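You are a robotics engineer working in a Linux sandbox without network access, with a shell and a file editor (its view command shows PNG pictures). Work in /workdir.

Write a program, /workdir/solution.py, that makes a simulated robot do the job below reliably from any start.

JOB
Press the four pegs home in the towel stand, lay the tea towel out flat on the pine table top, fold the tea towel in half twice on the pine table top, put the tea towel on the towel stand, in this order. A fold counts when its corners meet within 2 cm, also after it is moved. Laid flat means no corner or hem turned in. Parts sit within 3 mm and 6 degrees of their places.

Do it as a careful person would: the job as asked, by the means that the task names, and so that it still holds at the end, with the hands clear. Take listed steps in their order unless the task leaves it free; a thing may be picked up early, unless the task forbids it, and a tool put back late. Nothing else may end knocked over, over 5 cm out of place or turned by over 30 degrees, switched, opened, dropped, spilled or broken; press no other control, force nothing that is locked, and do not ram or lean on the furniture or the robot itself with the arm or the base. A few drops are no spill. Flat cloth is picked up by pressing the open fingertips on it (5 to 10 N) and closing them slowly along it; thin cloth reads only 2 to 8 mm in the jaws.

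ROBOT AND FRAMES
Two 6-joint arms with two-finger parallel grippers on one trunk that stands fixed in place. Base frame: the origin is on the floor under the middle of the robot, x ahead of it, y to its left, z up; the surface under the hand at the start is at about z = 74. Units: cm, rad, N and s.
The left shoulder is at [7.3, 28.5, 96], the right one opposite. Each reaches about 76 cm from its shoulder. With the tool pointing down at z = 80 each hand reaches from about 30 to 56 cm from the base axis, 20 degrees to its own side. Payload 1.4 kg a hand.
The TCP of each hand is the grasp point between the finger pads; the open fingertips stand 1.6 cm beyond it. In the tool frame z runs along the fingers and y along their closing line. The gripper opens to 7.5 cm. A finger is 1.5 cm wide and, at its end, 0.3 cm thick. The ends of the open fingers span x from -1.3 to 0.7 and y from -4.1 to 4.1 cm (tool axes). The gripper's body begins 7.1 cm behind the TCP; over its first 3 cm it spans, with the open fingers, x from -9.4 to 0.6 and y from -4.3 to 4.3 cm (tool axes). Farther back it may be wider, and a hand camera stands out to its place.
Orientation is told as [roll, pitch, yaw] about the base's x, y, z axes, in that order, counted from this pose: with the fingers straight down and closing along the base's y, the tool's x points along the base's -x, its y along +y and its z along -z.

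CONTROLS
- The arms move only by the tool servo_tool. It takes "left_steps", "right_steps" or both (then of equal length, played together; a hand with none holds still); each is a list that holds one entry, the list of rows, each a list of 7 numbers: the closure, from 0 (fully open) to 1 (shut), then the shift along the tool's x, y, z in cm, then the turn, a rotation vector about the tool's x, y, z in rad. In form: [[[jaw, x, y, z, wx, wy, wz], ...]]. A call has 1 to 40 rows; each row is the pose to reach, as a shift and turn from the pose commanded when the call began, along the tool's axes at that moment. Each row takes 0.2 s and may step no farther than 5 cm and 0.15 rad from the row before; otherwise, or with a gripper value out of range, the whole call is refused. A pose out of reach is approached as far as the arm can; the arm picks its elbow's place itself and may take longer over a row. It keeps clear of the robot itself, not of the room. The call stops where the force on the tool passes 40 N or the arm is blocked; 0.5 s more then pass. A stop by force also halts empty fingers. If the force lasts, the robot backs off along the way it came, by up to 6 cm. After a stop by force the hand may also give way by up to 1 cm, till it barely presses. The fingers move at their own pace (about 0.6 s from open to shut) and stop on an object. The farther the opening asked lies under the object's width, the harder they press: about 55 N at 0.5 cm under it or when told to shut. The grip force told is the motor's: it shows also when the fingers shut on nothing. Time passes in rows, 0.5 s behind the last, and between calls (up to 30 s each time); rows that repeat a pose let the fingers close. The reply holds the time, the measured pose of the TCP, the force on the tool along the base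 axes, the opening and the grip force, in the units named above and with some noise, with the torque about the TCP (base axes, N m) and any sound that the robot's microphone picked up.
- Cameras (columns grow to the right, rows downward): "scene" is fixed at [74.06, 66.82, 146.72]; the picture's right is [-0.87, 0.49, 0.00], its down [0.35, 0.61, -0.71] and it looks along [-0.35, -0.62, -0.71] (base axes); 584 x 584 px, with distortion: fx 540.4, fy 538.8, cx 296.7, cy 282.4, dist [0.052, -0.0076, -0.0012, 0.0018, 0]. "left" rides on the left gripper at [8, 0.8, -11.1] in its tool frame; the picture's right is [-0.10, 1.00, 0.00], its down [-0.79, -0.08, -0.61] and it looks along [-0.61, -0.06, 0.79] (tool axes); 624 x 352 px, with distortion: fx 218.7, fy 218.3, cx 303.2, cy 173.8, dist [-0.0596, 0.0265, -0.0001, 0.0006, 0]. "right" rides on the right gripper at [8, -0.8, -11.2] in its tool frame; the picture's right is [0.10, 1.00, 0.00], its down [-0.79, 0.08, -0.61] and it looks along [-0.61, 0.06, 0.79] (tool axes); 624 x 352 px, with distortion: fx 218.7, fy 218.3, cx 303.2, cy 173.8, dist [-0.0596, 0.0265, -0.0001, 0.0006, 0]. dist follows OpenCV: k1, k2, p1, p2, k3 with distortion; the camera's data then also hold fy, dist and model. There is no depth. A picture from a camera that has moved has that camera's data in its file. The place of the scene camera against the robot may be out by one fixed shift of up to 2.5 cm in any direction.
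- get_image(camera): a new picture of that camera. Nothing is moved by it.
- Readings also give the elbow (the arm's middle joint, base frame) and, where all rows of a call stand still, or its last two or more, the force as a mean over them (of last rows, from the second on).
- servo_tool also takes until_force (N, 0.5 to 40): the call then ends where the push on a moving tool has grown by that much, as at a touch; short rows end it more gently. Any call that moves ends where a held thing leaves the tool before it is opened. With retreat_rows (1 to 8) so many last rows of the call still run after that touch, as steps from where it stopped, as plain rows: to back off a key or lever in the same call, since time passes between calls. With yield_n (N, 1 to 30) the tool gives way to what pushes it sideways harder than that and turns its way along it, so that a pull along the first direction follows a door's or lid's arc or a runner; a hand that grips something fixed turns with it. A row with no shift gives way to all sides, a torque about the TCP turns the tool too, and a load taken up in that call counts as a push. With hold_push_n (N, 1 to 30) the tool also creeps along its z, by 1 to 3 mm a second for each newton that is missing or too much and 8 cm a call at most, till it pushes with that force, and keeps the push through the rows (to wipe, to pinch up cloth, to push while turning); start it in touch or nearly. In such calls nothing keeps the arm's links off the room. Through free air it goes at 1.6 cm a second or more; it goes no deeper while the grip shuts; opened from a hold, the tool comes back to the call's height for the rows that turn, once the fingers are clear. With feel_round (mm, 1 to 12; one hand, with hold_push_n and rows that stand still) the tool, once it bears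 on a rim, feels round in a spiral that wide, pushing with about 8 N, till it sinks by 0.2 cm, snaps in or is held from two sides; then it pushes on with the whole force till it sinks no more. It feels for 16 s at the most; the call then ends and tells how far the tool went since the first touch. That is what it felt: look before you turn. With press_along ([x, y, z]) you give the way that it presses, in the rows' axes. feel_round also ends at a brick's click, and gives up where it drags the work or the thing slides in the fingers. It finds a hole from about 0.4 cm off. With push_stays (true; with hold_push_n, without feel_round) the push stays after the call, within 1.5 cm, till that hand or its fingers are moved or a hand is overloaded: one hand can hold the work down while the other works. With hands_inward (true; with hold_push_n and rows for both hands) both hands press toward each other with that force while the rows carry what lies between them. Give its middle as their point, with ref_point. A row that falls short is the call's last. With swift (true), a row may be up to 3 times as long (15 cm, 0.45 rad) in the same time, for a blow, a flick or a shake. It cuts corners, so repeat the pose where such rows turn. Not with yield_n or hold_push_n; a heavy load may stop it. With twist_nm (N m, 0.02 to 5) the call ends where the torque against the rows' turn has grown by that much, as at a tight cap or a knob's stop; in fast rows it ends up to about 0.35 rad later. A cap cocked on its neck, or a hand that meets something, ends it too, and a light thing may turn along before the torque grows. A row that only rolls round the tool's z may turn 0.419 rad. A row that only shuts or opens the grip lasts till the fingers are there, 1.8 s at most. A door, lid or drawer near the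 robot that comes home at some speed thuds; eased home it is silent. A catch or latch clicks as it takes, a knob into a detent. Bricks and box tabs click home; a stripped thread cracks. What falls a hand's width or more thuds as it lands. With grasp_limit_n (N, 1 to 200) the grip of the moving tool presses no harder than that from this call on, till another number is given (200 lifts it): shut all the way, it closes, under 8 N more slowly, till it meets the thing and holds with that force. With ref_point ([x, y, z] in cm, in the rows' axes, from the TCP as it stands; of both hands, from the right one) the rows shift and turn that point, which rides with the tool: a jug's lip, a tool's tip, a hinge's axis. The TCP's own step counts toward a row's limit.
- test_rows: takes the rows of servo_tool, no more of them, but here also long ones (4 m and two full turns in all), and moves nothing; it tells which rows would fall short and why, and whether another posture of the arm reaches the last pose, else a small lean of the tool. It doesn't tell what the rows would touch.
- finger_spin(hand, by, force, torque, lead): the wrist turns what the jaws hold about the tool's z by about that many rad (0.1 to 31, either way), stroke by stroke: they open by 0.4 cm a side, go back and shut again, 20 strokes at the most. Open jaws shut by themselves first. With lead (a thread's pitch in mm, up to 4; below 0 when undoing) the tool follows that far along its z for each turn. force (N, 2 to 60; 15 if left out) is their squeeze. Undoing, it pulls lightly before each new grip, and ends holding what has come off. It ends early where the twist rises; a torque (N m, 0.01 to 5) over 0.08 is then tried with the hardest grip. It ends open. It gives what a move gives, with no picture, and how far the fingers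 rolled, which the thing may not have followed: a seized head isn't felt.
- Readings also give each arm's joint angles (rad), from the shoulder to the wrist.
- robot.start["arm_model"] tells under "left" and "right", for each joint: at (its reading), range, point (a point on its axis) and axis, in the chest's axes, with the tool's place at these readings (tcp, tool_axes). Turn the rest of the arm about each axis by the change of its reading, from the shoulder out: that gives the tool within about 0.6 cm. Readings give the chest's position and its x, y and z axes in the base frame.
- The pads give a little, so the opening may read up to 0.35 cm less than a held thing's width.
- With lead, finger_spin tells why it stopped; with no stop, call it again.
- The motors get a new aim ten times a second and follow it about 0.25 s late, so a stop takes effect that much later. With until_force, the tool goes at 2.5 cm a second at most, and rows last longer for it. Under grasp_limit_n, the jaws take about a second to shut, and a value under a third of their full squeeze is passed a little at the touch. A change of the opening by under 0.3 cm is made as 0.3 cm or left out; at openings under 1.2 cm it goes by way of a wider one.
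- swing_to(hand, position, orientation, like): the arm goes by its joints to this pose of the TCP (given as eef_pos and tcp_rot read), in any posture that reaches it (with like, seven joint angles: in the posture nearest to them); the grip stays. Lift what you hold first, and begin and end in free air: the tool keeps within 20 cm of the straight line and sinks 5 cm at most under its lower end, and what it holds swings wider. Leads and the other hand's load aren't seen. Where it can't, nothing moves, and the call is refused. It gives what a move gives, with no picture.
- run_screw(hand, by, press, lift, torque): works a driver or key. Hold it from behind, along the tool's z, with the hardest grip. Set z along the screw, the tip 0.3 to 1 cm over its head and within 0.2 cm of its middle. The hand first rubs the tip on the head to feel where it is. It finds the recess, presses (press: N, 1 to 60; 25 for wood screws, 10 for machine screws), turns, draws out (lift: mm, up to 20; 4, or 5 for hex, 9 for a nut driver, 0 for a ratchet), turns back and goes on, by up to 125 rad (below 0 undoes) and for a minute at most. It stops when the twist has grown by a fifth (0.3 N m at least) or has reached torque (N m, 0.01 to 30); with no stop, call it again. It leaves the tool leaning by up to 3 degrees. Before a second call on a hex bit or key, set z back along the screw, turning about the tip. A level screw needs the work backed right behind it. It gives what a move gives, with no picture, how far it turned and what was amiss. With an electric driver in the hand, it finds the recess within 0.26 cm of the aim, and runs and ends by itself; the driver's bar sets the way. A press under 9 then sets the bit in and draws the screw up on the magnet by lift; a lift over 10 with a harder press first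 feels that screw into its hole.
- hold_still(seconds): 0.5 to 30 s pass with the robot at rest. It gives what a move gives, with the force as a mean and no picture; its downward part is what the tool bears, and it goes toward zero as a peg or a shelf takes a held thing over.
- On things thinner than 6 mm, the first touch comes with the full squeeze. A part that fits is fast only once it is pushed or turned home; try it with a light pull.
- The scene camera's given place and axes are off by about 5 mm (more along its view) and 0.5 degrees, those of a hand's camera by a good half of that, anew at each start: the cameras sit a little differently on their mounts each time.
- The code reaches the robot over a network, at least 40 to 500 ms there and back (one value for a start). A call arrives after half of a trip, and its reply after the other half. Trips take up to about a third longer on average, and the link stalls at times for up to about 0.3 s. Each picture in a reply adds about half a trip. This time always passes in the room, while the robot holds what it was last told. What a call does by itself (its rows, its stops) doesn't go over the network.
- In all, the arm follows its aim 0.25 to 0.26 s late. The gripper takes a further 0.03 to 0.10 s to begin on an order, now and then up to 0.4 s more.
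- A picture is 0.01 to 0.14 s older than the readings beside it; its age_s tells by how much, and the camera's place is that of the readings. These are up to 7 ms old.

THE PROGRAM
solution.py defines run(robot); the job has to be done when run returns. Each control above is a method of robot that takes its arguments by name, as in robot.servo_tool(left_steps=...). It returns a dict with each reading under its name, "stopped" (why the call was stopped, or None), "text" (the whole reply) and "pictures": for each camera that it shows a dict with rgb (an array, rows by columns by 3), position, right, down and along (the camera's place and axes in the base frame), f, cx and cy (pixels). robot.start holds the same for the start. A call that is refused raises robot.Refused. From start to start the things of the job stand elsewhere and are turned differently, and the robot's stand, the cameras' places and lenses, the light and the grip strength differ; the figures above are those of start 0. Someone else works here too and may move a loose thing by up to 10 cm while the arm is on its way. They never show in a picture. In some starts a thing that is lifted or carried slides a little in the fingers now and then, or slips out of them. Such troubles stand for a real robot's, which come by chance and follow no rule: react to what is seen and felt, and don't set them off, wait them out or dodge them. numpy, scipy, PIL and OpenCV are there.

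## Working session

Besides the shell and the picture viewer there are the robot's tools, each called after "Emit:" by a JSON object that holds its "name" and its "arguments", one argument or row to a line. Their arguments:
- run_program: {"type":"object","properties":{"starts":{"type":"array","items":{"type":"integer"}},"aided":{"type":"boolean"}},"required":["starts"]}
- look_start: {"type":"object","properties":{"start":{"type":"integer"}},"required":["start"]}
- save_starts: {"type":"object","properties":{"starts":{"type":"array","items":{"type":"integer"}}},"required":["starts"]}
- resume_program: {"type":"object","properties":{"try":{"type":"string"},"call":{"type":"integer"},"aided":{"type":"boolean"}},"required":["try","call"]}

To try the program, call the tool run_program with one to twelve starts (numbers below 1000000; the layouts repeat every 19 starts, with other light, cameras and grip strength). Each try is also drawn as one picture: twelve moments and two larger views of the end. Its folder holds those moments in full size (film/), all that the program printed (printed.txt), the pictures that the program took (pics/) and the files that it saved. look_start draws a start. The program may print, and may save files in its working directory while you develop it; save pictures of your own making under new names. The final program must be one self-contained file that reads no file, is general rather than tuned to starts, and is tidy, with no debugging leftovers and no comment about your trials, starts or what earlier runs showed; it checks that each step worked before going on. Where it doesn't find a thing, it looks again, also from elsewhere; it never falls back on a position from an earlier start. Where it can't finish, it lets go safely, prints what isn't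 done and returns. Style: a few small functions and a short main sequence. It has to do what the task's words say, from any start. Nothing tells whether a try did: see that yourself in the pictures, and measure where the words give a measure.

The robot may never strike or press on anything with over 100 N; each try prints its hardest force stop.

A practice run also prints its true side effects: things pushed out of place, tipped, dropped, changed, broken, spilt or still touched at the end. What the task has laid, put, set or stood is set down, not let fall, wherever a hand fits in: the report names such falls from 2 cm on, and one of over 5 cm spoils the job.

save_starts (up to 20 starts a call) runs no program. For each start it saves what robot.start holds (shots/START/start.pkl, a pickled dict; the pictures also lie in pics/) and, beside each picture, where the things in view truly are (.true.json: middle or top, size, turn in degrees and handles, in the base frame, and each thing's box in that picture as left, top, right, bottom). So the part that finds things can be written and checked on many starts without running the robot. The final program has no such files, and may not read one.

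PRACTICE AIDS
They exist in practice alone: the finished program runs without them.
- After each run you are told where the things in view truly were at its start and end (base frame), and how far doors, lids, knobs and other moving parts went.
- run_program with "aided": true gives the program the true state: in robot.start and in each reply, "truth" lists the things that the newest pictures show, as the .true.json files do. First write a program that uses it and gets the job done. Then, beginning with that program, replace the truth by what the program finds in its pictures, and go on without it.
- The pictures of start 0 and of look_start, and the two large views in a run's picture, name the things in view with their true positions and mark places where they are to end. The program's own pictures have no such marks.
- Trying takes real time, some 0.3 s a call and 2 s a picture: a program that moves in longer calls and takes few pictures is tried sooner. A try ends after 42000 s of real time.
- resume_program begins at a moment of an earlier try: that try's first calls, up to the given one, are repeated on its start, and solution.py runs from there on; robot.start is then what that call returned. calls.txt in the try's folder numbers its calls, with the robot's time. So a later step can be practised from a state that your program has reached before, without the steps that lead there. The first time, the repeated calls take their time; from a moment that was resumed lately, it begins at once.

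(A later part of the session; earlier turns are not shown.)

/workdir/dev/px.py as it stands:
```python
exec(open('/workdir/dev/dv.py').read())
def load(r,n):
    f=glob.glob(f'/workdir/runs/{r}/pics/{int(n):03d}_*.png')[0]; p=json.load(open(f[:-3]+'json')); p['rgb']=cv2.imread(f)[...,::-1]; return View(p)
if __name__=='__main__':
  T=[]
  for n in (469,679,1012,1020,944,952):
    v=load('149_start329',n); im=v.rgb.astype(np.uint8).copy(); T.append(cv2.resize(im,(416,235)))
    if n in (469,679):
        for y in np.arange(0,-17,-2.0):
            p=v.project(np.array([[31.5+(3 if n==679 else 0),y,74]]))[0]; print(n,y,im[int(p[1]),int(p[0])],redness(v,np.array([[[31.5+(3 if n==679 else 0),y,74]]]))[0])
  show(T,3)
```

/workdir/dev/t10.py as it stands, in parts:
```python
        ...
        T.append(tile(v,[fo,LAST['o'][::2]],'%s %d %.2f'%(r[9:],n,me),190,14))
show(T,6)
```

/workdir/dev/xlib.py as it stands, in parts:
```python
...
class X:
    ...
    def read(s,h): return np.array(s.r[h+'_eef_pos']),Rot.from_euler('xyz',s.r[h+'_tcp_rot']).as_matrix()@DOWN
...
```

View /workdir/view/a.png

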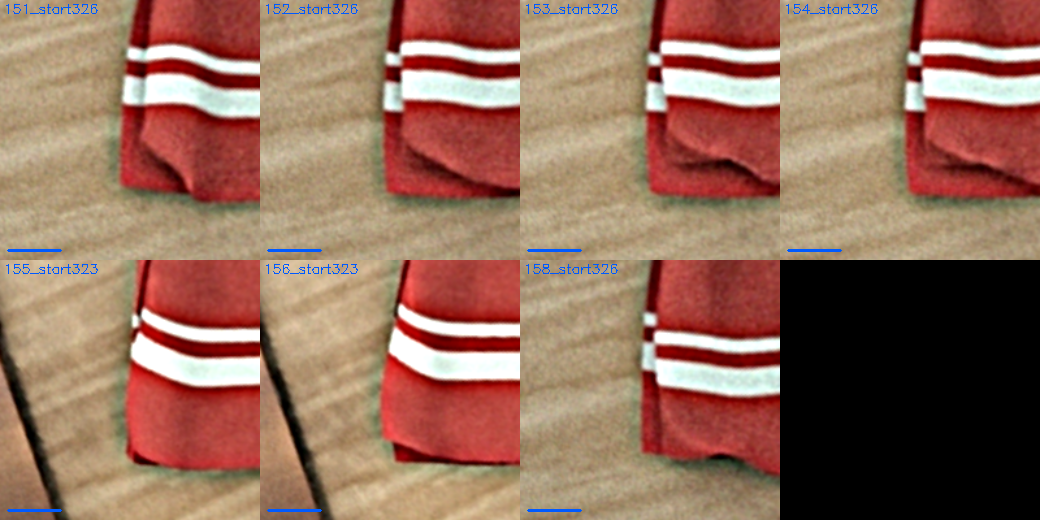

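```bash
cd /workdir && cat dev/f2v.py; cat dev/fin.py; cat dev/dv.py; ls -d runs/157_* | tr '\n' ' '
```

```text
# f2v.py RUN starts : scene after fold 1, last look pose, close look, scene after fold 2
__name__='x'
exec(open('/workdir/dev/px.py').read())
T=[]; size=200
def rect(v,c,half,label):
    s=np.linspace(half,-half,size); G=c+np.stack([*np.meshgrid(s,s,indexing='ij'),np.zeros((size,size))],-1)
    px=v.project(G).astype(np.float32); im=cv2.remap(v.rgb,px[...,0],px[...,1],cv2.INTER_CUBIC)
    im=np.clip(im+1.5*(im-cv2.GaussianBlur(im,(0,0),10)),0,255).astype(np.uint8)
    cv2.putText(im,label,(3,13),0,0.45,(0,90,255),1,cv2.LINE_AA); return im
for s in sys.argv[2].split(','):
    r=f'{sys.argv[1]}_start{s}'
    P=sorted((int(f.split('/')[-1].split('_')[0]),f.split('_')[-1][0]) for f in glob.glob(f'/workdir/runs/{r}/pics/*.png'))
    k=max(i for i,p in enumerate(P) if p[1]=='r')
    s1=[p[0] for p in P[:k] if p[1]=='s'][-1]; s2=[p[0] for p in P[k:] if p[1]=='s'][0]
    a,b,c=load(r,P[k-2][0]),load(r,P[k-1][0]),load(r,P[k][0])
    c1=find_corner(a,np.array([30,-7.5,74]),31,11); e=find_corner(b,np.array([30,-7.5,74.8])+19*way(76),-59,11); c2=find_corner(c,c1,31,3.5)
    print(s,[p[0] for p in P[k-2:k+1]],c1,c2,e,round(heading(e-c1)-90),a.eye-c1,c.eye-a.eye)
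    T+=[rect(load(r,s1),np.array([49,-4,74.3]),24,f'{s} {s1}'),rect(a,c1+[5,4,0],10,'R'),rect(b,e+[2,-2,0],10,'L'),rect(c,c1+[2,1,0],6,'close'),rect(load(r,s2),np.array([41,-1,74.6]),16,str(s2)),rect(load(r,P[k+1][0]),np.array([37,-4,74.6]),10,'pre-iron')]
show(T[:30],6)
exec(open('/workdir/dev/dv.py').read())
run,idx,half,size,cols=sys.argv[1],int(sys.argv[2]),float(sys.argv[3]),int(sys.argv[4]),int(sys.argv[5])
T=[]
for d in sorted(glob.glob(f'/workdir/runs/{run}_start*')):
    f=sorted(glob.glob(d+'/pics/*scene.png'))[idx]; p=json.load(open(f[:-3]+'json')); p['rgb']=cv2.imread(f)[...,::-1]; v=View(p)
    z=BOARD+.6 if idx==-1 else TABLE
    rim,sure=towel_rim([v],np.array([62,8,z]),66,0.2); c=(rim.min(0)+rim.max(0))/2
    s=np.linspace(half,-half,size); g=c+np.stack([*np.meshgrid(s,s,indexing='ij'),np.zeros((size,size))],-1)
    px=v.project(g).astype(np.float32); im=cv2.remap(v.rgb.astype(np.uint8),px[...,0],px[...,1],cv2.INTER_CUBIC)
    r=find_towel([v],z); print(d[-3:],f[-13:-10],None if r is None else (norm(r[0]-np.roll(r[0],-1,0)),round(r[1]/1360,3)))
    cv2.putText(im,d[-3:],(3,13),0,0.45,(0,90,255),1,cv2.LINE_AA); T.append(im)
show(T,cols,sys.argv[6])
import sys,glob,pickle,time
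for f in sorted(glob.glob('/workdir/src/p*.py')): exec(compile(open(f).read(),f,'exec'))
np.set_printoptions(precision=2,suppress=True,linewidth=200)
def tile(view,outs,label='',size=200,pad=25):
    uv=np.concatenate([view.project(o) for o in outs]); c=(uv.min(0)+uv.max(0))/2; r=max((uv.max(0)-uv.min(0)).max()/2+pad,20); k=size/(2*r)
    M=np.array([[k,0,size/2-k*c[0]],[0,k,size/2-k*c[1]]]); im=cv2.warpAffine(view.rgb.astype(np.uint8),M,(size,size),flags=cv2.INTER_CUBIC)
    for p in uv: cv2.circle(im,tuple(np.round((M@np.r_[p,1])*16).astype(int).tolist()),12,(0,255,0),-1,cv2.LINE_AA,4)
    cv2.putText(im,label,(3,13),0,0.42,(0,90,255),1,cv2.LINE_AA); return im
def show(T,n=6,name='a'):
    T=list(T)
    while len(T)%n: T.append(T[0]*0)
    cv2.imwrite(f'/workdir/view/{name}.png',np.vstack([np.hstack(T[i:i+n]) for i in range(0,len(T),n)])[...,::-1])
import json
def shot(s):
    d=pickle.load(open(f'/workdir/shots/{s}/start.pkl','rb')); t=json.load(open(f'/workdir/shots/{s}/pics/000_scene.true.json'))['things']; return d,t
LAST={}
def note(v,o,m,x): LAST.update(v=v,o=o,m=m,x=x)
def rundir(r): return sorted(glob.glob('/workdir/runs/'+r+'*'))[-1] if '_' not in r else '/workdir/runs/'+r
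def saved(r,n):
    f=glob.glob(f'{rundir(r)}/v{n:03d}_*.pkl')[0]; v=View.__new__(View); v.__dict__.update(pickle.load(open(f,'rb'))); v.rgb=v.rgb.astype(np.float32); v.name=f.split('/')[-1][1:-4]; return v
def tile2(v,uvs,label,size,box=None,pad=20):
    uv=np.concatenate(uvs) if uvs else np.zeros((0,2))
    if box is None: c=(uv.min(0)+uv.max(0))/2; r=max((uv.max(0)-uv.min(0)).max()/2+pad,20)
    else: c=np.array(box[:2]); r=box[2]
    k=size/(2*r); M=np.array([[k,0,size/2-k*c[0]],[0,k,size/2-k*c[1]]]); im=cv2.warpAffine(v.rgb.astype(np.uint8),M,(size,size),flags=cv2.INTER_CUBIC)
    for p in uv: cv2.circle(im,tuple(np.round((M@np.r_[p,1])*16).astype(int).tolist()),10,(0,255,0),-1,cv2.LINE_AA,4)
    cv2.putText(im,label,(3,13),0,0.42,(0,90,255),1,cv2.LINE_AA); return im
_fit = fit
def fit(view, outline, *a, **k):
    r = _fit(view, outline, *a, **k); note(view, outline(r[0][None])[0], r[1], r[0]); return r
def log(*a): pass
runs/157_start259 runs/157_start269 runs/157_start273 runs/157_start281 runs/157_start283 runs/157_start295 runs/157_start296 runs/157_start305 runs/157_start310 runs/157_start318 runs/157_start323 runs/157_start329 
```

View /workdir/view/a.png

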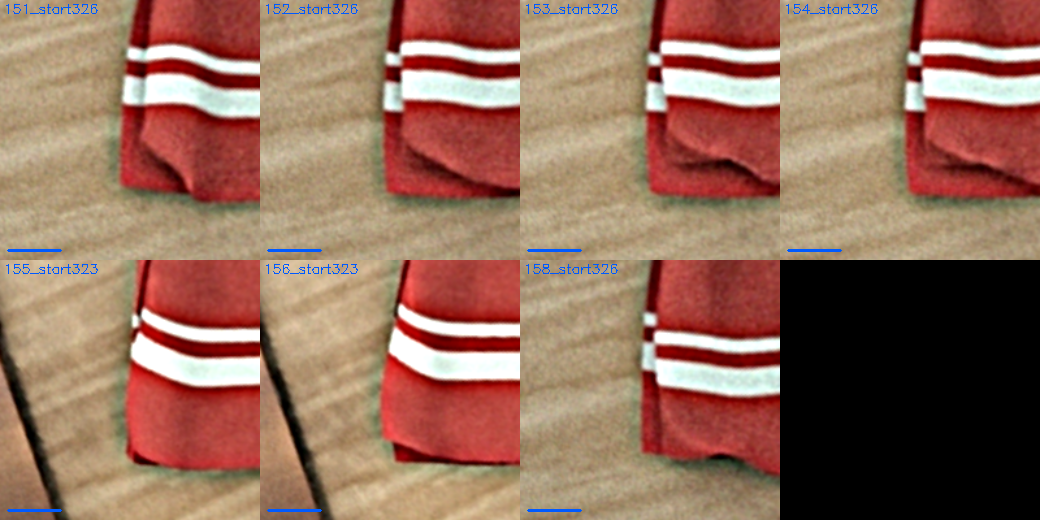

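```bash
cd /workdir && python3 - <<'E'
s=open('dev/fin3.py').read()
s=s.replace("""    for f,z,c in ((F[-4],""","""    k=int(sorted(glob.glob(d+'/pics/*right.png'))[-1].split('/')[-1][:3]); F2=[f for f in F if int(f.split('/')[-1][:3])>k]; print(s,k,[f.split('/')[-1][:3] for f in F2],[f.split('/')[-1][:3] for f in sorted(glob.glob(d+'/pics/*left.png')) if int(f.split('/')[-1][:3])>k])
    for f,z,c in ((F2[int(os.environ.get('K',0))],""")
open('dev/fin3.py','w').write(s)
E
K=2 python3 dev/fin3.py 157 259,273,295,296,305,310,318,323
```

```text
259 685 ['689', '691', '694', '697', '698', '699', '700', '713', '714', '720', '724', '739', '745', '754', '755', '768', '769'] ['687', '703', '711', '717', '728', '741', '743', '749', '758', '766']
273 576 ['580', '582', '585', '588', '589', '590', '591', '604', '605', '611', '614', '622', '625', '644', '650', '659', '660', '673', '674'] ['578', '594', '602', '608', '618', '629', '646', '648', '654', '663', '671']
295 558 ['562', '564', '567', '570', '571', '572', '573', '586', '587', '593', '596', '613', '619', '628', '629', '642', '643'] ['560', '576', '584', '590', '600', '615', '617', '623', '632', '640']
296 636 ['640', '642', '645', '648', '649', '650', '651', '664', '665', '671', '674', '690', '696', '705', '706', '719', '720'] ['638', '654', '662', '668', '678', '692', '694', '700', '709', '717']
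305 578 ['582', '584', '587', '590', '591', '592', '593', '606', '607', '613', '615', '634', '640', '649', '650', '663', '664'] ['580', '596', '604', '610', '619', '636', '638', '644', '653', '661']
310 564 ['568', '570', '573', '576', '577', '578', '579', '592', '593', '599', '602', '618', '624', '633', '634', '647', '648'] ['566', '582', '590', '596', '606', '620', '622', '628', '637', '645']
318 600 ['604', '606', '609', '612', '613', '614', '615', '628', '629', '635', '639', '646', '649', '669', '675', '684', '685', '698', '699'] ['602', '618', '626', '632', '643', '653', '671', '673', '679', '688', '696']
323 600 ['604', '606', '609', '612', '613', '614', '615', '628', '629', '635', '638', '656', '662', '671', '672', '685', '686'] ['602', '618', '626', '632', '642', '658', '660', '666', '675', '683']
```

View /workdir/view/a.png

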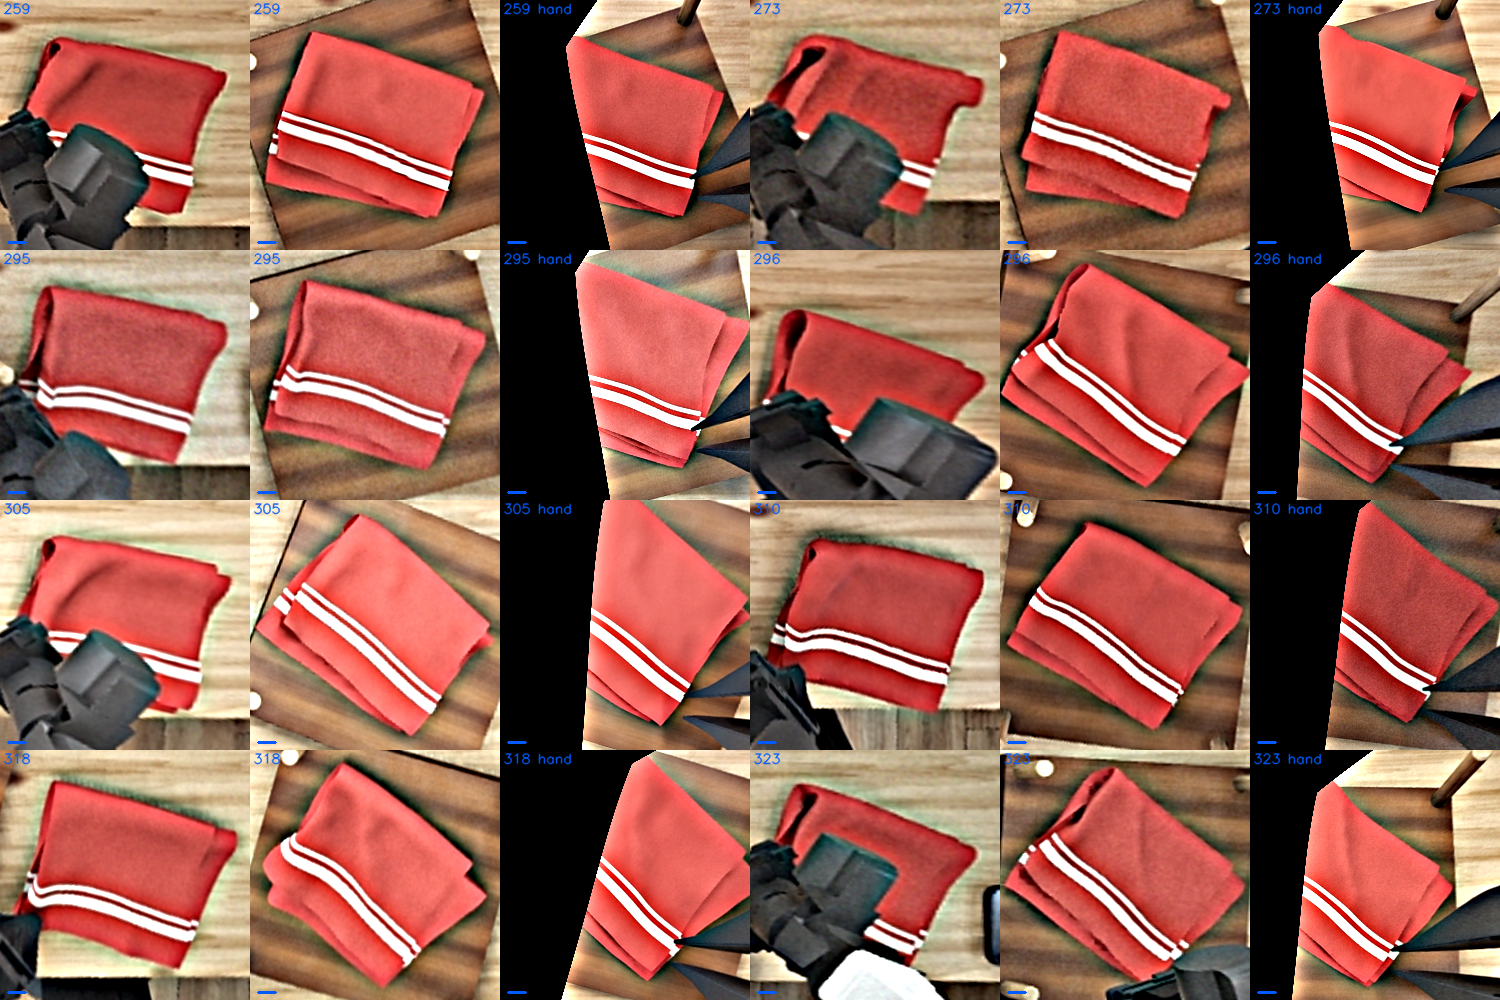

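```bash
cd /workdir && sed -i "s|^    T.append(rect(V(sorted.*||; s|show(T,6)|show(T,6)|" dev/fin3.py && K=6 python3 dev/fin3.py 157 259,273,295,296,305,310,318,323,329 >/dev/null
```

```text
(no output)
```

View /workdir/view/a.png

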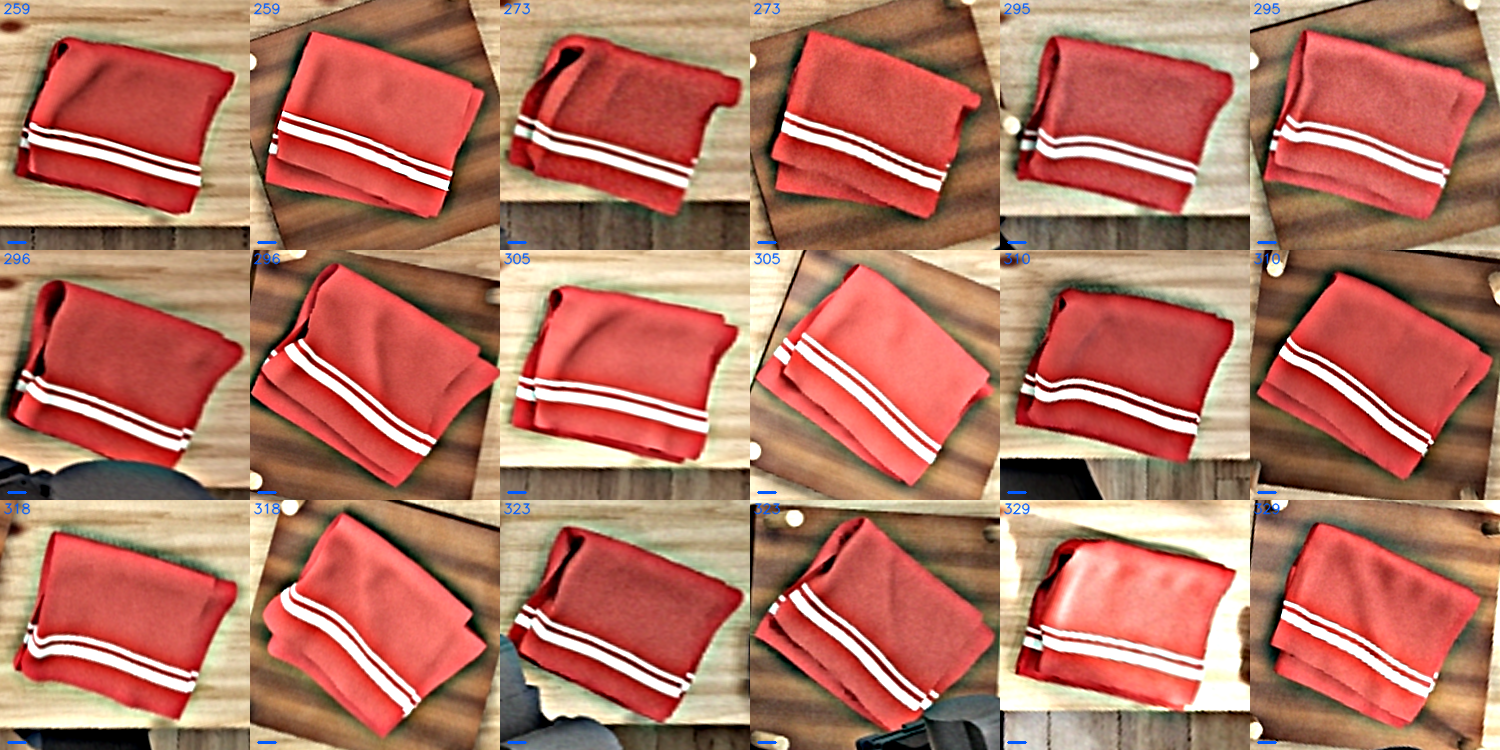

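```bash
cd /workdir; ls -t dev/x_*.py | head -20
```

```text
dev/x_f3.py
dev/x_h.py
dev/x_t.py
dev/x_g.py
dev/x_f2.py
dev/x_e.py
dev/x_lay.py
```

```bash
cd /workdir; cat dev/x_lay.py; ls dev/*.sh dev/mk*; for d in runs/12[89]_start*; do echo $d $(tail -4 $d/printed.txt | cut -c1-200); done; sed -n 735,770p runs/157_start259/calls.txt | cut -c1-110
```

```text
def lay_variant(arm, middle, course, places):
    arm.move(*(arm.placed(at(middle, BOARD + h) + a * way(course) + s * way(course + 90), lean(course + y, f) @ hand(course + y - 90)) for a, h, f, s, y in places), step=2)
def mk(path, side=0, yaw=0):
    return [(a, h, f, side * np.interp(h, [3, 9, 17, 21, 27], [0, 0.35, 1, 1, 0]), yaw * np.interp(h, [3, 14], [0, 1])) for a, h, f in path]
BASE = [(15, 27, 30), (14, 24, 30), (9, 21, 25), (3, 15, 20), (-3, 8, 25), (-6.5, 3.5, 35), (-8, 1.2, 40)]
SLACK = [(15, 27, 30), (14, 23, 30), (12, 18, 25), (8, 12.5, 20), (1, 7, 25), (-5.5, 3.2, 35), (-8, 1.2, 40)]
TAUT = [(15, 27, 30), (14, 24, 30), (6, 21.5, 25), (-1, 17, 20), (-5.5, 11, 25), (-7.5, 5, 35), (-8, 1.2, 40)]
UPRIGHT = [(15, 27, 10), (14, 24, 5), (9, 21, -10), (3, 15, -15), (-3, 8, 0), (-6.5, 3.5, 25), (-8, 1.2, 40)]
VARIANTS = dict(base=mk(BASE), yaw18=mk(BASE, 0, -18), side5=mk(BASE, 5), slack=mk(SLACK), upright=mk(UPRIGHT), taut=mk(TAUT), both=mk(BASE, 7, -15), base2=mk(BASE))
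def experiment(robot):
    cell = resumed(robot); arm = cell.left; stand = find_stand(cell.scene())
    course = np.clip(stand[2], *heading(at(stand, 0) - 8 * way(0) - arm.root) + np.array([-8, 45]))
    middle = at(stand, BOARD) - 1.3 * way(course + 90)
    for name, places in VARIANTS.items():
        a, h, f, s, y = places[0]
        try:
            lay_variant(arm, middle, course, [(14, 33, f, 0, y)]); lay_variant(arm, middle, course, places[:1]); arm.move(arm.goal(), rest=4)
            lay_variant(arm, middle, course, places[1:])
        except Trouble as t:
            log('skipped', name); continue
        cell.scene(); log('VAR', name, DBG['n'], middle, course, arm.width())
        lay_variant(arm, middle, course, [(-3, 10, 25, 0, 0), (5, 20, 20, 0, 0), (12, 30, 20, 0, 0)])
dev/b.sh
dev/c.sh
dev/mk.py
dev/mk2.py
dev/mk3.sh
dev/mk3.sh
dev/rep.sh
runs/128_start216 <run_path>.Trouble: a move was cut short (left hand out of reach, approached as far as the arm can: row 1 (row 1: the arm can't take that pose from th real s 99
runs/129_start216 real s 433
735 956.3 s get_image
```

```bash
cd /workdir && cat src/p5_arm.py; cat dev/spy.py
```

```text
# ---------------------------------------------------------------- the arms

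FULL_STRETCH = 51.45  # from shoulder to wrist
STIFFNESS = 1900.0, 7800.0, 7800.0  # of wrist, elbow and shoulder, in N cm per rad
GEAR_PLAY = 0.6  # sideways, at the fingertips


class Arm:
    """One arm. A pose is a pair of the TCP's place and the tool's axes, corrected for the wrist's measured twist."""

    def __init__(self, robot, side):
        self.robot, self.side, self.state = robot, side, robot.start
        self.root = at(robot.start["arm_model"][side]["point"][0], robot.start["chest position"][2])
        self.twist, self.jaw = np.zeros(3), float(self.width() < 7)
        self.command, self.adrift, self.sounds = self.reading(), False, ""
        self.view = None  # the hand camera's last picture
        self.peg = None  # the held peg's foot in the tool's axes, and the tool's axes that stand it upright
        self.pressed = None  # the pose in which the fingertips press on the cloth

    def width(self):
        return self.state[self.side + "_gripper_width"]

    def reading(self):
        turn = Rotation.from_euler("xyz", self.state[self.side + "_tcp_rot"]).as_matrix() @ DOWN
        return np.array(self.state[self.side + "_eef_pos"], float), turn

    def joints(self, point, turn):
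        """For a pose: the places of shoulder, wrist and hub, and the axes of the two joints between the last two."""
        hub = point - 16.55 * turn[:, 2] - 4.4 * turn[:, 0]
        out = unit(at(hub - self.root, 0))
        across = np.cross(UP, out)
        down = unit(turn[:, 2] - across * (turn[:, 2] @ across))
        return self.root + 2 * out, hub - 7.4 * down, hub, across, np.cross(across, down)

    def spare_reach(self, point, turn):
        shoulder, wrist = self.joints(*self.as_read(point, turn))[:2]
        return FULL_STRETCH - norm(wrist - shoulder)

    def reaches(self, point, turn, margin=1.5):
        """Whether the pose leaves this margin of reach and keeps the wrist's joints within their ranges."""
        point, turn = self.as_read(point, turn)
        shoulder, wrist, hub, across, back = self.joints(point, turn)
        span, out = min(norm(wrist - shoulder), 51.5), np.cross(across, UP)
        forearm = np.arctan2((wrist - shoulder)[2], (wrist - shoulder) @ out) - np.arccos((span - 62 / span) / 50.4)
        pitch = np.arctan2((hub - wrist) @ out, (wrist - hub)[2])
        return span < FULL_STRETCH - margin and forearm - pitch < 0.17 and back @ turn[:, 0] > np.cos(2.0)

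    def error(self, point, turn, twist):
        """What takes a pose as read to the true one if the wrist's joints are off by twist.

        The readings are right in place, though not in angle, for fingers that point straight down ahead."""
        def bend(point, turn):
            _, wrist, hub, across, back = self.joints(point, turn)
            return motion(wrist, twist[1] * across) @ motion(hub, twist[0] * back + twist[2] * turn[:, 2])

        ahead, error = self.root + [35, 0, -15], bend(point, turn)
        error[:3, 3] += ahead - moved(bend(ahead, DOWN), ahead, DOWN)[0]
        return error

    def as_true(self, point, turn):
        return moved(self.error(point, turn, self.twist), point, turn)

    def as_read(self, point, turn):
        pose = point, turn
        for _ in range(2):
            pose = moved(np.linalg.inv(self.error(*pose, self.twist)), point, turn)
        return pose

    def pose(self):
        return self.as_true(*self.reading())

    def tip(self):
        point, turn = self.pose()
        return point + FINGER * turn[:, 2]

    def goal(self):
        return self.as_true(*self.command)

    def outward(self, point, tilt):
        """The pose at point whose fingers lean away from the shoulder by tilt."""
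        facing = heading(np.asarray(point) - self.root)
        return np.array(point, float), lean(facing, tilt) @ hand(facing)

    def least_tilt(self, point, least):
        return next((tilt for tilt in range(least, 60, 2)
                     if self.reaches(*self.outward(point, tilt), np.interp(tilt, [30, 40], [2.6, 1.5]))), 60)

    def placed(self, tip, turn, towards=None, margins=(2.5, 1.0)):
        """The pose with the fingertips at tip, turned so but leaning as much as the reach asks for."""
        towards = heading(tip - self.root) if towards is None else towards
        for margin, tilt in itertools.product(margins, sorted(range(-30, 70, 2), key=abs)):
            if self.reaches(*tip_at(tip, lean(towards, tilt) @ turn), margin):
                return tip_at(tip, lean(towards, tilt) @ turn)
        return tip_at(tip, turn)

    def can_take(self, *poses):
        """Whether the arm gets through these poses without meeting the robot."""
        rows = copy.copy(self).rows(poses, [])
        return "would fall short" not in self.robot.test_rows(**{self.side + "_steps": rows})["text"]

    def pressing(self, point, turn, force):
        """The pose to command so that the soft joints press straight down with force at this pose."""
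        shoulder, wrist = self.joints(point, turn)[:2]
        pose = point, turn
        for pivot, stiffness in zip((wrist, self.state[self.side + "_elbow"], shoulder), STIFFNESS):
            pose = moved(motion(pivot, np.cross(point - pivot, -force * UP) / stiffness), *pose)
        return pose

    def rows(self, poses, jaws):
        """The servo rows for these poses, the last of which becomes the commanded one."""
        (origin, axes), rows = self.command, []
        for k, pose in enumerate(poses):
            point, turn = self.command = self.as_read(*pose)
            self.jaw = jaws[k] if k < len(jaws) else self.jaw
            rows.append([self.jaw, *(axes.T @ (point - origin)), *rotvec(axes.T @ turn)])
        return [rows]

    def move(self, *poses, **options):
        move({self: poses}, **options)

    def grip(self, jaw):
        self.move(self.goal(), jaw=jaw)

    def shift(self, vector, **options):
        point, turn = self.goal()
        self.move((point + vector, turn), **options)

    def anchor(self):
        """In free air: makes the commanded pose known again after a call that was cut short."""
        if self.adrift:
            point, turn = self.command
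            with contextlib.suppress(self.robot.Refused):
                self.state = self.robot.swing_to(
                    hand=self.side, position=list(point), like=self.state[self.side + "_joint angles"],
                    orientation=list(Rotation.from_matrix(turn @ DOWN).as_euler("xyz")))
                self.adrift = False

    def make_way(self):
        """Goes out to its side, so that the other arm can work in the middle."""
        self.move(self.outward(at([32, 1.3 * self.root[1]], 96), 5))
        self.anchor()

    def look(self):
        """A picture from the hand at rest, with the gripper hidden in it."""
        self.state = self.robot.hold_still(seconds=0.5)
        view = View(self.robot.get_image(camera=self.side)["pictures"][self.side])
        point, turn = self.reading()
        parts = [itertools.product((-9, -0.2), (-5.3, 5.3), (-7, -10))]
        for side in (-1, 1):
            inner = side * self.width() / 2
            parts.append([*itertools.product((-1.3, 0.8), (inner, inner + side * 0.4), [1.8]),
                          *itertools.product((-4, 0.8), (inner, inner + side * 2.6), [-6]),
                          *itertools.product((-9, 0.5), (inner - side * 2, inner + side * 2.6), [-7.5])])
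        for part in parts:
            view.hide(point + np.array(list(part)) @ turn.T)
        self.view = view.corrected(self.error(point, turn, self.twist))
        return self.view


def play(paths, jaws=None, **options):
    """Runs one row for each pose of each arm's path, with the jaws listed for it. Gives the rows left, and why."""
    count = max(map(len, paths.values()))
    for first in range(0, count, 40):
        steps = {arm.side + "_steps": arm.rows(path[first:first + 40], (jaws or {}).get(arm, [])[first:])
                 for arm, path in paths.items()}
        reply = next(iter(paths)).robot.servo_tool(**steps, **options)
        for arm in paths:
            arm.state = reply
            arm.sounds += reply.get("heard") or ""
        why = reply["stopped"] or " ".join(f"{key}: {reply[key]}" for key in reply if "out of reach" in key)
        if why:
            row = re.search(r"row (\d+)", why)
            done = first + int(row[1] if row else 1)
            for arm, path in paths.items():
                short = re.search(arm.side + r" hand out of reach.*?short by ([\d.]+)", why)
                cut_short = reply["stopped"] or short and float(short[1]) > 0.3
                arm.command, arm.adrift = arm.reading() if cut_short else arm.as_read(*path[:done][-1]), True
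            return max(count - done, 1), why
    return 0, None


def move(stations, jaw=None, step=4.0, rest=1, patience=3):
    """Takes the arms together through their lists of poses, in straight lines; goes on after a harmless stop."""
    paths = {arm: [arm.goal()] for arm in stations}
    for poses in zip(*stations.values()):
        legs = [(path[-1], pose) for path, pose in zip(paths.values(), poses)]
        count = 1 + int(max(max(norm(b[0] - a[0]) / step, norm(rotvec(a[1].T @ b[1])) / 0.13) for a, b in legs))
        for path, leg in zip(paths.values(), legs):
            path += [between(*leg, (i + 1) / count) for i in range(count)]
    left, why = play({arm: path[1:] + path[-1:] * rest for arm, path in paths.items()},
                     None if jaw is None else {arm: [jaw] for arm in paths})
    if why and max(norm(arm.goal()[0] - path[-1][0]) for arm, path in paths.items()) + 2 * ("reach" not in why) > 1:
        patience -= 1 if "reach" in why or "left the tool" in why else 2
        if patience < 0:
            raise Trouble(f"a move was cut short ({why})")
        move({arm: path[-max(left - rest, 1):] for arm, path in paths.items()}, None, step + 0.1, rest, patience)


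def together(*stations, **options):
    """Moves the arms through stations that each give a pose for every arm."""
    move({arm: [station[arm] for station in stations] for arm in stations[0]}, **options)


def settle(tips, axes=(1, 1, 1), steps=4):
    """Pushes the commands on until the fingertips, which the joints' friction holds back, are at their places."""
    for _ in range(steps):
        misses = {arm: (tip - arm.tip()) * axes for arm, tip in tips.items()}
        poses = {arm: (arm.goal()[0] + miss * min(1, 0.8 / norm(miss)), arm.goal()[1])
                 for arm, miss in misses.items() if norm(miss) > 0.25}
        poses = {arm: pose for arm, pose in poses.items() if arm.spare_reach(*pose) > 0.4}
        if poses:
            together(poses)


# ---- cloth diagnostics
import json
OUT = open('data.jsonl', 'w')
def rec(kind, **k):
    print(json.dumps(dict(kind=kind, n=DBG['n'], c=DBG['calls']) | {a: (np.round(b, 2).tolist() if isinstance(b, (np.ndarray, float, list)) else b) for a, b in k.items()}), file=OUT, flush=True)
def towel():
    T = truth('tea towel'); return T[0] if T else None
def rel(c, o, t): return (np.array(c) - o) @ np.array([way(t), way(t + 90), UP]).T
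def spread(c): return norm(c[:, None] - c).max()
def peek():
    DBG['cell'].scene(); T = towel()
    if T is None: DBG['cell'].left.look(); T = towel()
    return T
def wrap(name, after):
    f = globals()[name]
    def g(*a, **k):
        r = f(*a, **k)
        try: after(r, *a, **k)
        except Exception: log('spy failed', name, traceback.format_exc().splitlines()[-1])
        return r
    globals()[name] = g
_init = Cell.__init__
def _keep(self, robot): _init(self, robot); DBG['cell'] = self
Cell.__init__ = _keep
def _corner(r, view, guess, inward, spread=4):
    T = towel(); c = np.array(T['own_corners']); near = [i for i in range(4) if norm(c[i] - guess) < 8]; P = c[near] if near else np.array(T['corners'])[[norm(np.array(T['corners']) - guess).argmin()]]
    rec('corner', which=''.join('ABCD'[i] for i in near) or 'K', inward=round(float(inward)), found=None if r is None else r[:2], true=rel(P, at(guess if r is None else r, 74), inward))
wrap('find_corner', _corner)
def _held(kind, arms):
    T = peek(); c = np.array(T['own_corners'])
    for a in arms:
        a.look(); q = (c - a.tip()) @ a.pose()[1]; rec(kind, side=a.side, w=a.width(), jaws=q[norm(q) < 7], **DBG['before'])
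wrap('pinch', lambda r, arm, *a: _held('pinch', [arm]))
_scoop = scoop
def scoop(arm, lip, overhang, inward, side):
    c = np.array((towel() or peek())['own_corners']); q = rel(c, lip, inward)
    try:
        r = _scoop(arm, lip, overhang, inward, side)
    finally:
        DBG['before'] = dict(at=q[norm(q) < 6], lean=round(float(np.degrees(np.arccos(-arm.goal()[1][2, 2]))))); _held('face', [arm])
    rec('reach', r=rel(r, lip, inward)[:2]); return r
_pat = iron_corner
def iron_corner(arm, corner, inward, facing):
    c0 = np.array(peek()['own_corners']); _pat(arm, corner, inward, facing); arm.look(); T = towel() or peek(); c = np.array(T['own_corners'])
    if T['lies_open'] > 0.8: rec('iron0', z0=float(c0[0, 2] - 74), z=c[:, 2] - 74)
    elif norm(c[0] - c[1]) > 15: rec('iron1', AD=rel(c[0], c[3], inward + 45), BC=rel(c[1], c[2], inward + 45), top=T['top_z'] - 74, rimz=np.array(T['corners'])[:, 2] - 74)
    else: rec('iron2', at=rel(c, c[2], inward), w0=float(spread(c0)), w1=float(spread(c)), top=T['top_z'] - 74)
def _laid(r, cell, tips, course, *a):
    T = peek(); c = np.array(T['own_corners'])
    if norm(c[0] - c[1]) > 15: rec('fold1', AD=rel(c[0], c[3], course), BC=rel(c[1], c[2], course), D=c[3] - [0, 0, 74], course=float(course))
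    else: rec('fold2', miss=rel(c, c[1:3].mean(0), course), worst=float(spread(c)), S=c[1:3].mean(0) - [0, 0, 74], course=float(course), rim=np.array(T['corners'])[:, :2])
wrap('lay_onto', _laid)
def _flat(r, corners, area, slack):
    T = peek(); c = np.array(T['own_corners']); rec('flat', ok=bool(r), seen=norm(corners - np.roll(corners, -1, 0)), area=area / 1360, open=T['lies_open'], top=T['top_z'] - 74, sides=norm(c - np.roll(c, -1, 0)), z=c[:, 2] - 74)
wrap('lies_flat', _flat)
wrap('find_tray', lambda r, view: rec('tray', off=None if r is None else r.mean(0) - truth('peg tray')[0]['centre']))
def _end(r, cell, *a):
    T = peek(); c = np.array(T['own_corners']); rec('end', miss=rel(c, c.mean(0), cell.stand[2]), worst=float(spread(c)), centre=np.array(T['centre']) - at(cell.stand, BOARD), open=T['lies_open'])
wrap('put_on_stand', _end)
_close = close_slowly
def close_slowly(arm, pose):
    arm.look(); T = towel() or peek(); c = np.array(T['own_corners']); R = arm.pose()[1]; q = rel(c, arm.tip(), heading(-R[:, 0]))
    DBG['before'] = dict(at=q[norm(q) < 5], roll=round(float(np.degrees(np.arcsin(R[2, 1]))), 1), tilt=round(float(np.degrees(np.arcsin(R[2, 0])))), open=arm.width())
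    _close(arm, pose)
_let = let_go
def let_go(*arms):
    for a in arms:
        a.look(); T = towel() or peek(); c = np.array(T['own_corners']); R = a.pose()[1]; t = heading(R[:, 2]); near = [i for i in range(4) if norm(c[i] - a.tip()) < 6]
        rec('release', side=a.side, which=''.join('ABCD'[i] for i in near), jaws=((c - a.tip()) @ R)[near], at=rel(c[near], at(a.tip(), 74), t), h=float(a.tip()[2] - 74), miss=rel(a.tip(), DBG.get('tips', {}).get(a, a.tip()), t), t=round(float(t)), lean=round(float(np.degrees(np.arccos(-R[2, 2])))))
    _let(*arms); c2 = np.array(peek()['own_corners']); rec('flop', moved=c2 - c)
_draw = draw
def draw(vectors, *a):
    c0 = np.array(peek()['own_corners']); _draw(vectors, *a); c = np.array(peek()['own_corners']); t = truth('peg tray')
    rec('slide', asked=[v[:2].tolist() for v in vectors.values()], went=c - c0, tray=t and t[0]['centre'][:2])
_settle = settle
def settle(tips, *a, **k): DBG['tips'] = tips; _settle(tips, *a, **k)
def _ironed(r, *a):
    T = peek(); c = np.array(T['own_corners']); t = DBG['cell'].open_corner[1] + 45; rec('iron1', AD=rel(c[0], c[3], t), BC=rel(c[1], c[2], t), top=T['top_z'] - 74)
wrap('fold_once', _ironed)

# timeline of the lay-downs
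def _tl(tag):
    T = peek(); c = DBG['cell']; rec('tl', tag=tag, fold=DBG['lay'], P=np.array(T['own_corners']) - [0, 0, 74], L=c.left.tip() - [0, 0, 74], R=c.right.tip() - [0, 0, 74], Lg=c.left.goal()[0] - c.left.pose()[0], Rg=c.right.goal()[0] - c.right.pose()[0])
_lay2, _tog = lay_onto, together
def together(*a, **k):
    _tog(*a, **k)
    if DBG.get('lay') and not DBG.get('insettle'): _tl('move')
_settle2 = settle
def settle(*a, **k):
    DBG['insettle'] = 1
    try: _settle2(*a, **k)
    finally: DBG['insettle'] = 0
    if DBG.get('lay'): _tl('settled')
_mw = Arm.make_way
def _mw2(self):
    _mw(self)
    if DBG.get('lay'): _tl('away_' + self.side)
Arm.make_way = _mw2
def lay_onto(cell, tips, course, path, corner=None):
    DBG['lay'] = 1 if corner is None else 2
    try:
        rec('tl0', fold=DBG['lay'], course=float(course), Lt=tips[cell.left][0][:2], Rt=tips[cell.right][0][:2], corner=None if corner is None else corner[:2]); _tl('begin')
        _lay2(cell, tips, course, path, corner)
    finally: DBG['lay'] = 0
```

```bash
cd /workdir && cat dev/lv.py; python3 dev/lv.py 129 2>&1 | tail -3; tail -42 runs/157_start259/calls.txt | cut -c1-60 | tr '\n' ';'; grep -n "edge grip\|calibration" runs/157_start259/log.txt | tail -3
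```

```text
exec(open('/workdir/dev/dv.py').read())
import re,os
T=[]; size=int(os.environ.get('S',150)); half=15; cols=0
for r in sys.argv[1:]:
  for d in sorted(glob.glob(f'/workdir/runs/{r}*')):
    L=re.findall(r'VAR (\S+) (\d+) (\[.*?\]) (\S+)',open(d+'/log.txt').read()); cols=max(cols,len(L)); row=[]
    for name,n,m,c in L:
        v=saved(d.split('/')[-1],int(n)); c=float(c); m=np.array(eval(m))+[0,0,.6]+1.5*way(c+90)+1*way(c)
        s=np.linspace(half,-half,size); g=m+s[:,None,None]*way(c)+s[None,:,None]*way(c+90)
        px=v.project(g).astype(np.float32); im=cv2.remap(v.rgb,px[...,0],px[...,1],cv2.INTER_CUBIC)
        im=np.clip(im+1.5*(im-cv2.GaussianBlur(im,(0,0),size/25)),0,255).astype(np.uint8)
        cv2.line(im,(8,size-8),(8+int(size/half),size-8),(0,90,255),2)
        cv2.putText(im,d[-3:]+' '+name,(3,12),0,0.4,(0,255,255),1,cv2.LINE_AA); row.append(im)
    T.append(row)
show([im for row in T for im in row+[row[0]*0]*(cols-len(row))],int(os.environ.get('C',cols)))
694 897.3 s get_image;695 897.6 s test_rows;696 900.6 s servo_tool;697 901.6 s servo_tool;698 902.6 s servo_tool;699 903.6 s servo_tool;700 904.6 s servo_tool;701 905.6 s servo_tool;702 906.6 s servo_tool;703 908.4 s servo_tool;704 909.4 s servo_tool;705 909.5 s get_image;706 910.7 s hold_still;707 910.8 s get_image;708 911.9 s hold_still;709 912.0 s get_image;710 915.7 s servo_tool;711 915.8 s get_image;712 922.6 s servo_tool;713 927.6 s servo_tool;714 928.7 s hold_still;715 928.8 s get_image;716 929.8 s servo_tool;717 931.0 s servo_tool;718 933.6 s servo_tool;719 937.0 s servo_tool;720 937.1 s get_image;721 937.2 s get_image;722 940.7 s servo_tool;723 941.8 s hold_still;724 941.9 s get_image;725 943.5 s servo_tool;726 945.1 s servo_tool;727 946.7 s servo_tool;728 948.1 s servo_tool;729 949.8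 s servo_tool;730 951.4 s servo_tool;731 952.4 s hold_still;732 952.5 s get_image;733 956.0 s servo_tool;734 956.1 s get_image;735 956.3 s get_image;53: 678.1 c522 p136 edge grip left 1.84 -25.4 0
60: 787.6 c602 p160 edge grip right 2.17 27.25 0
65: 897.2 c694 p191 edge grip left 2.53 28.73 15
```

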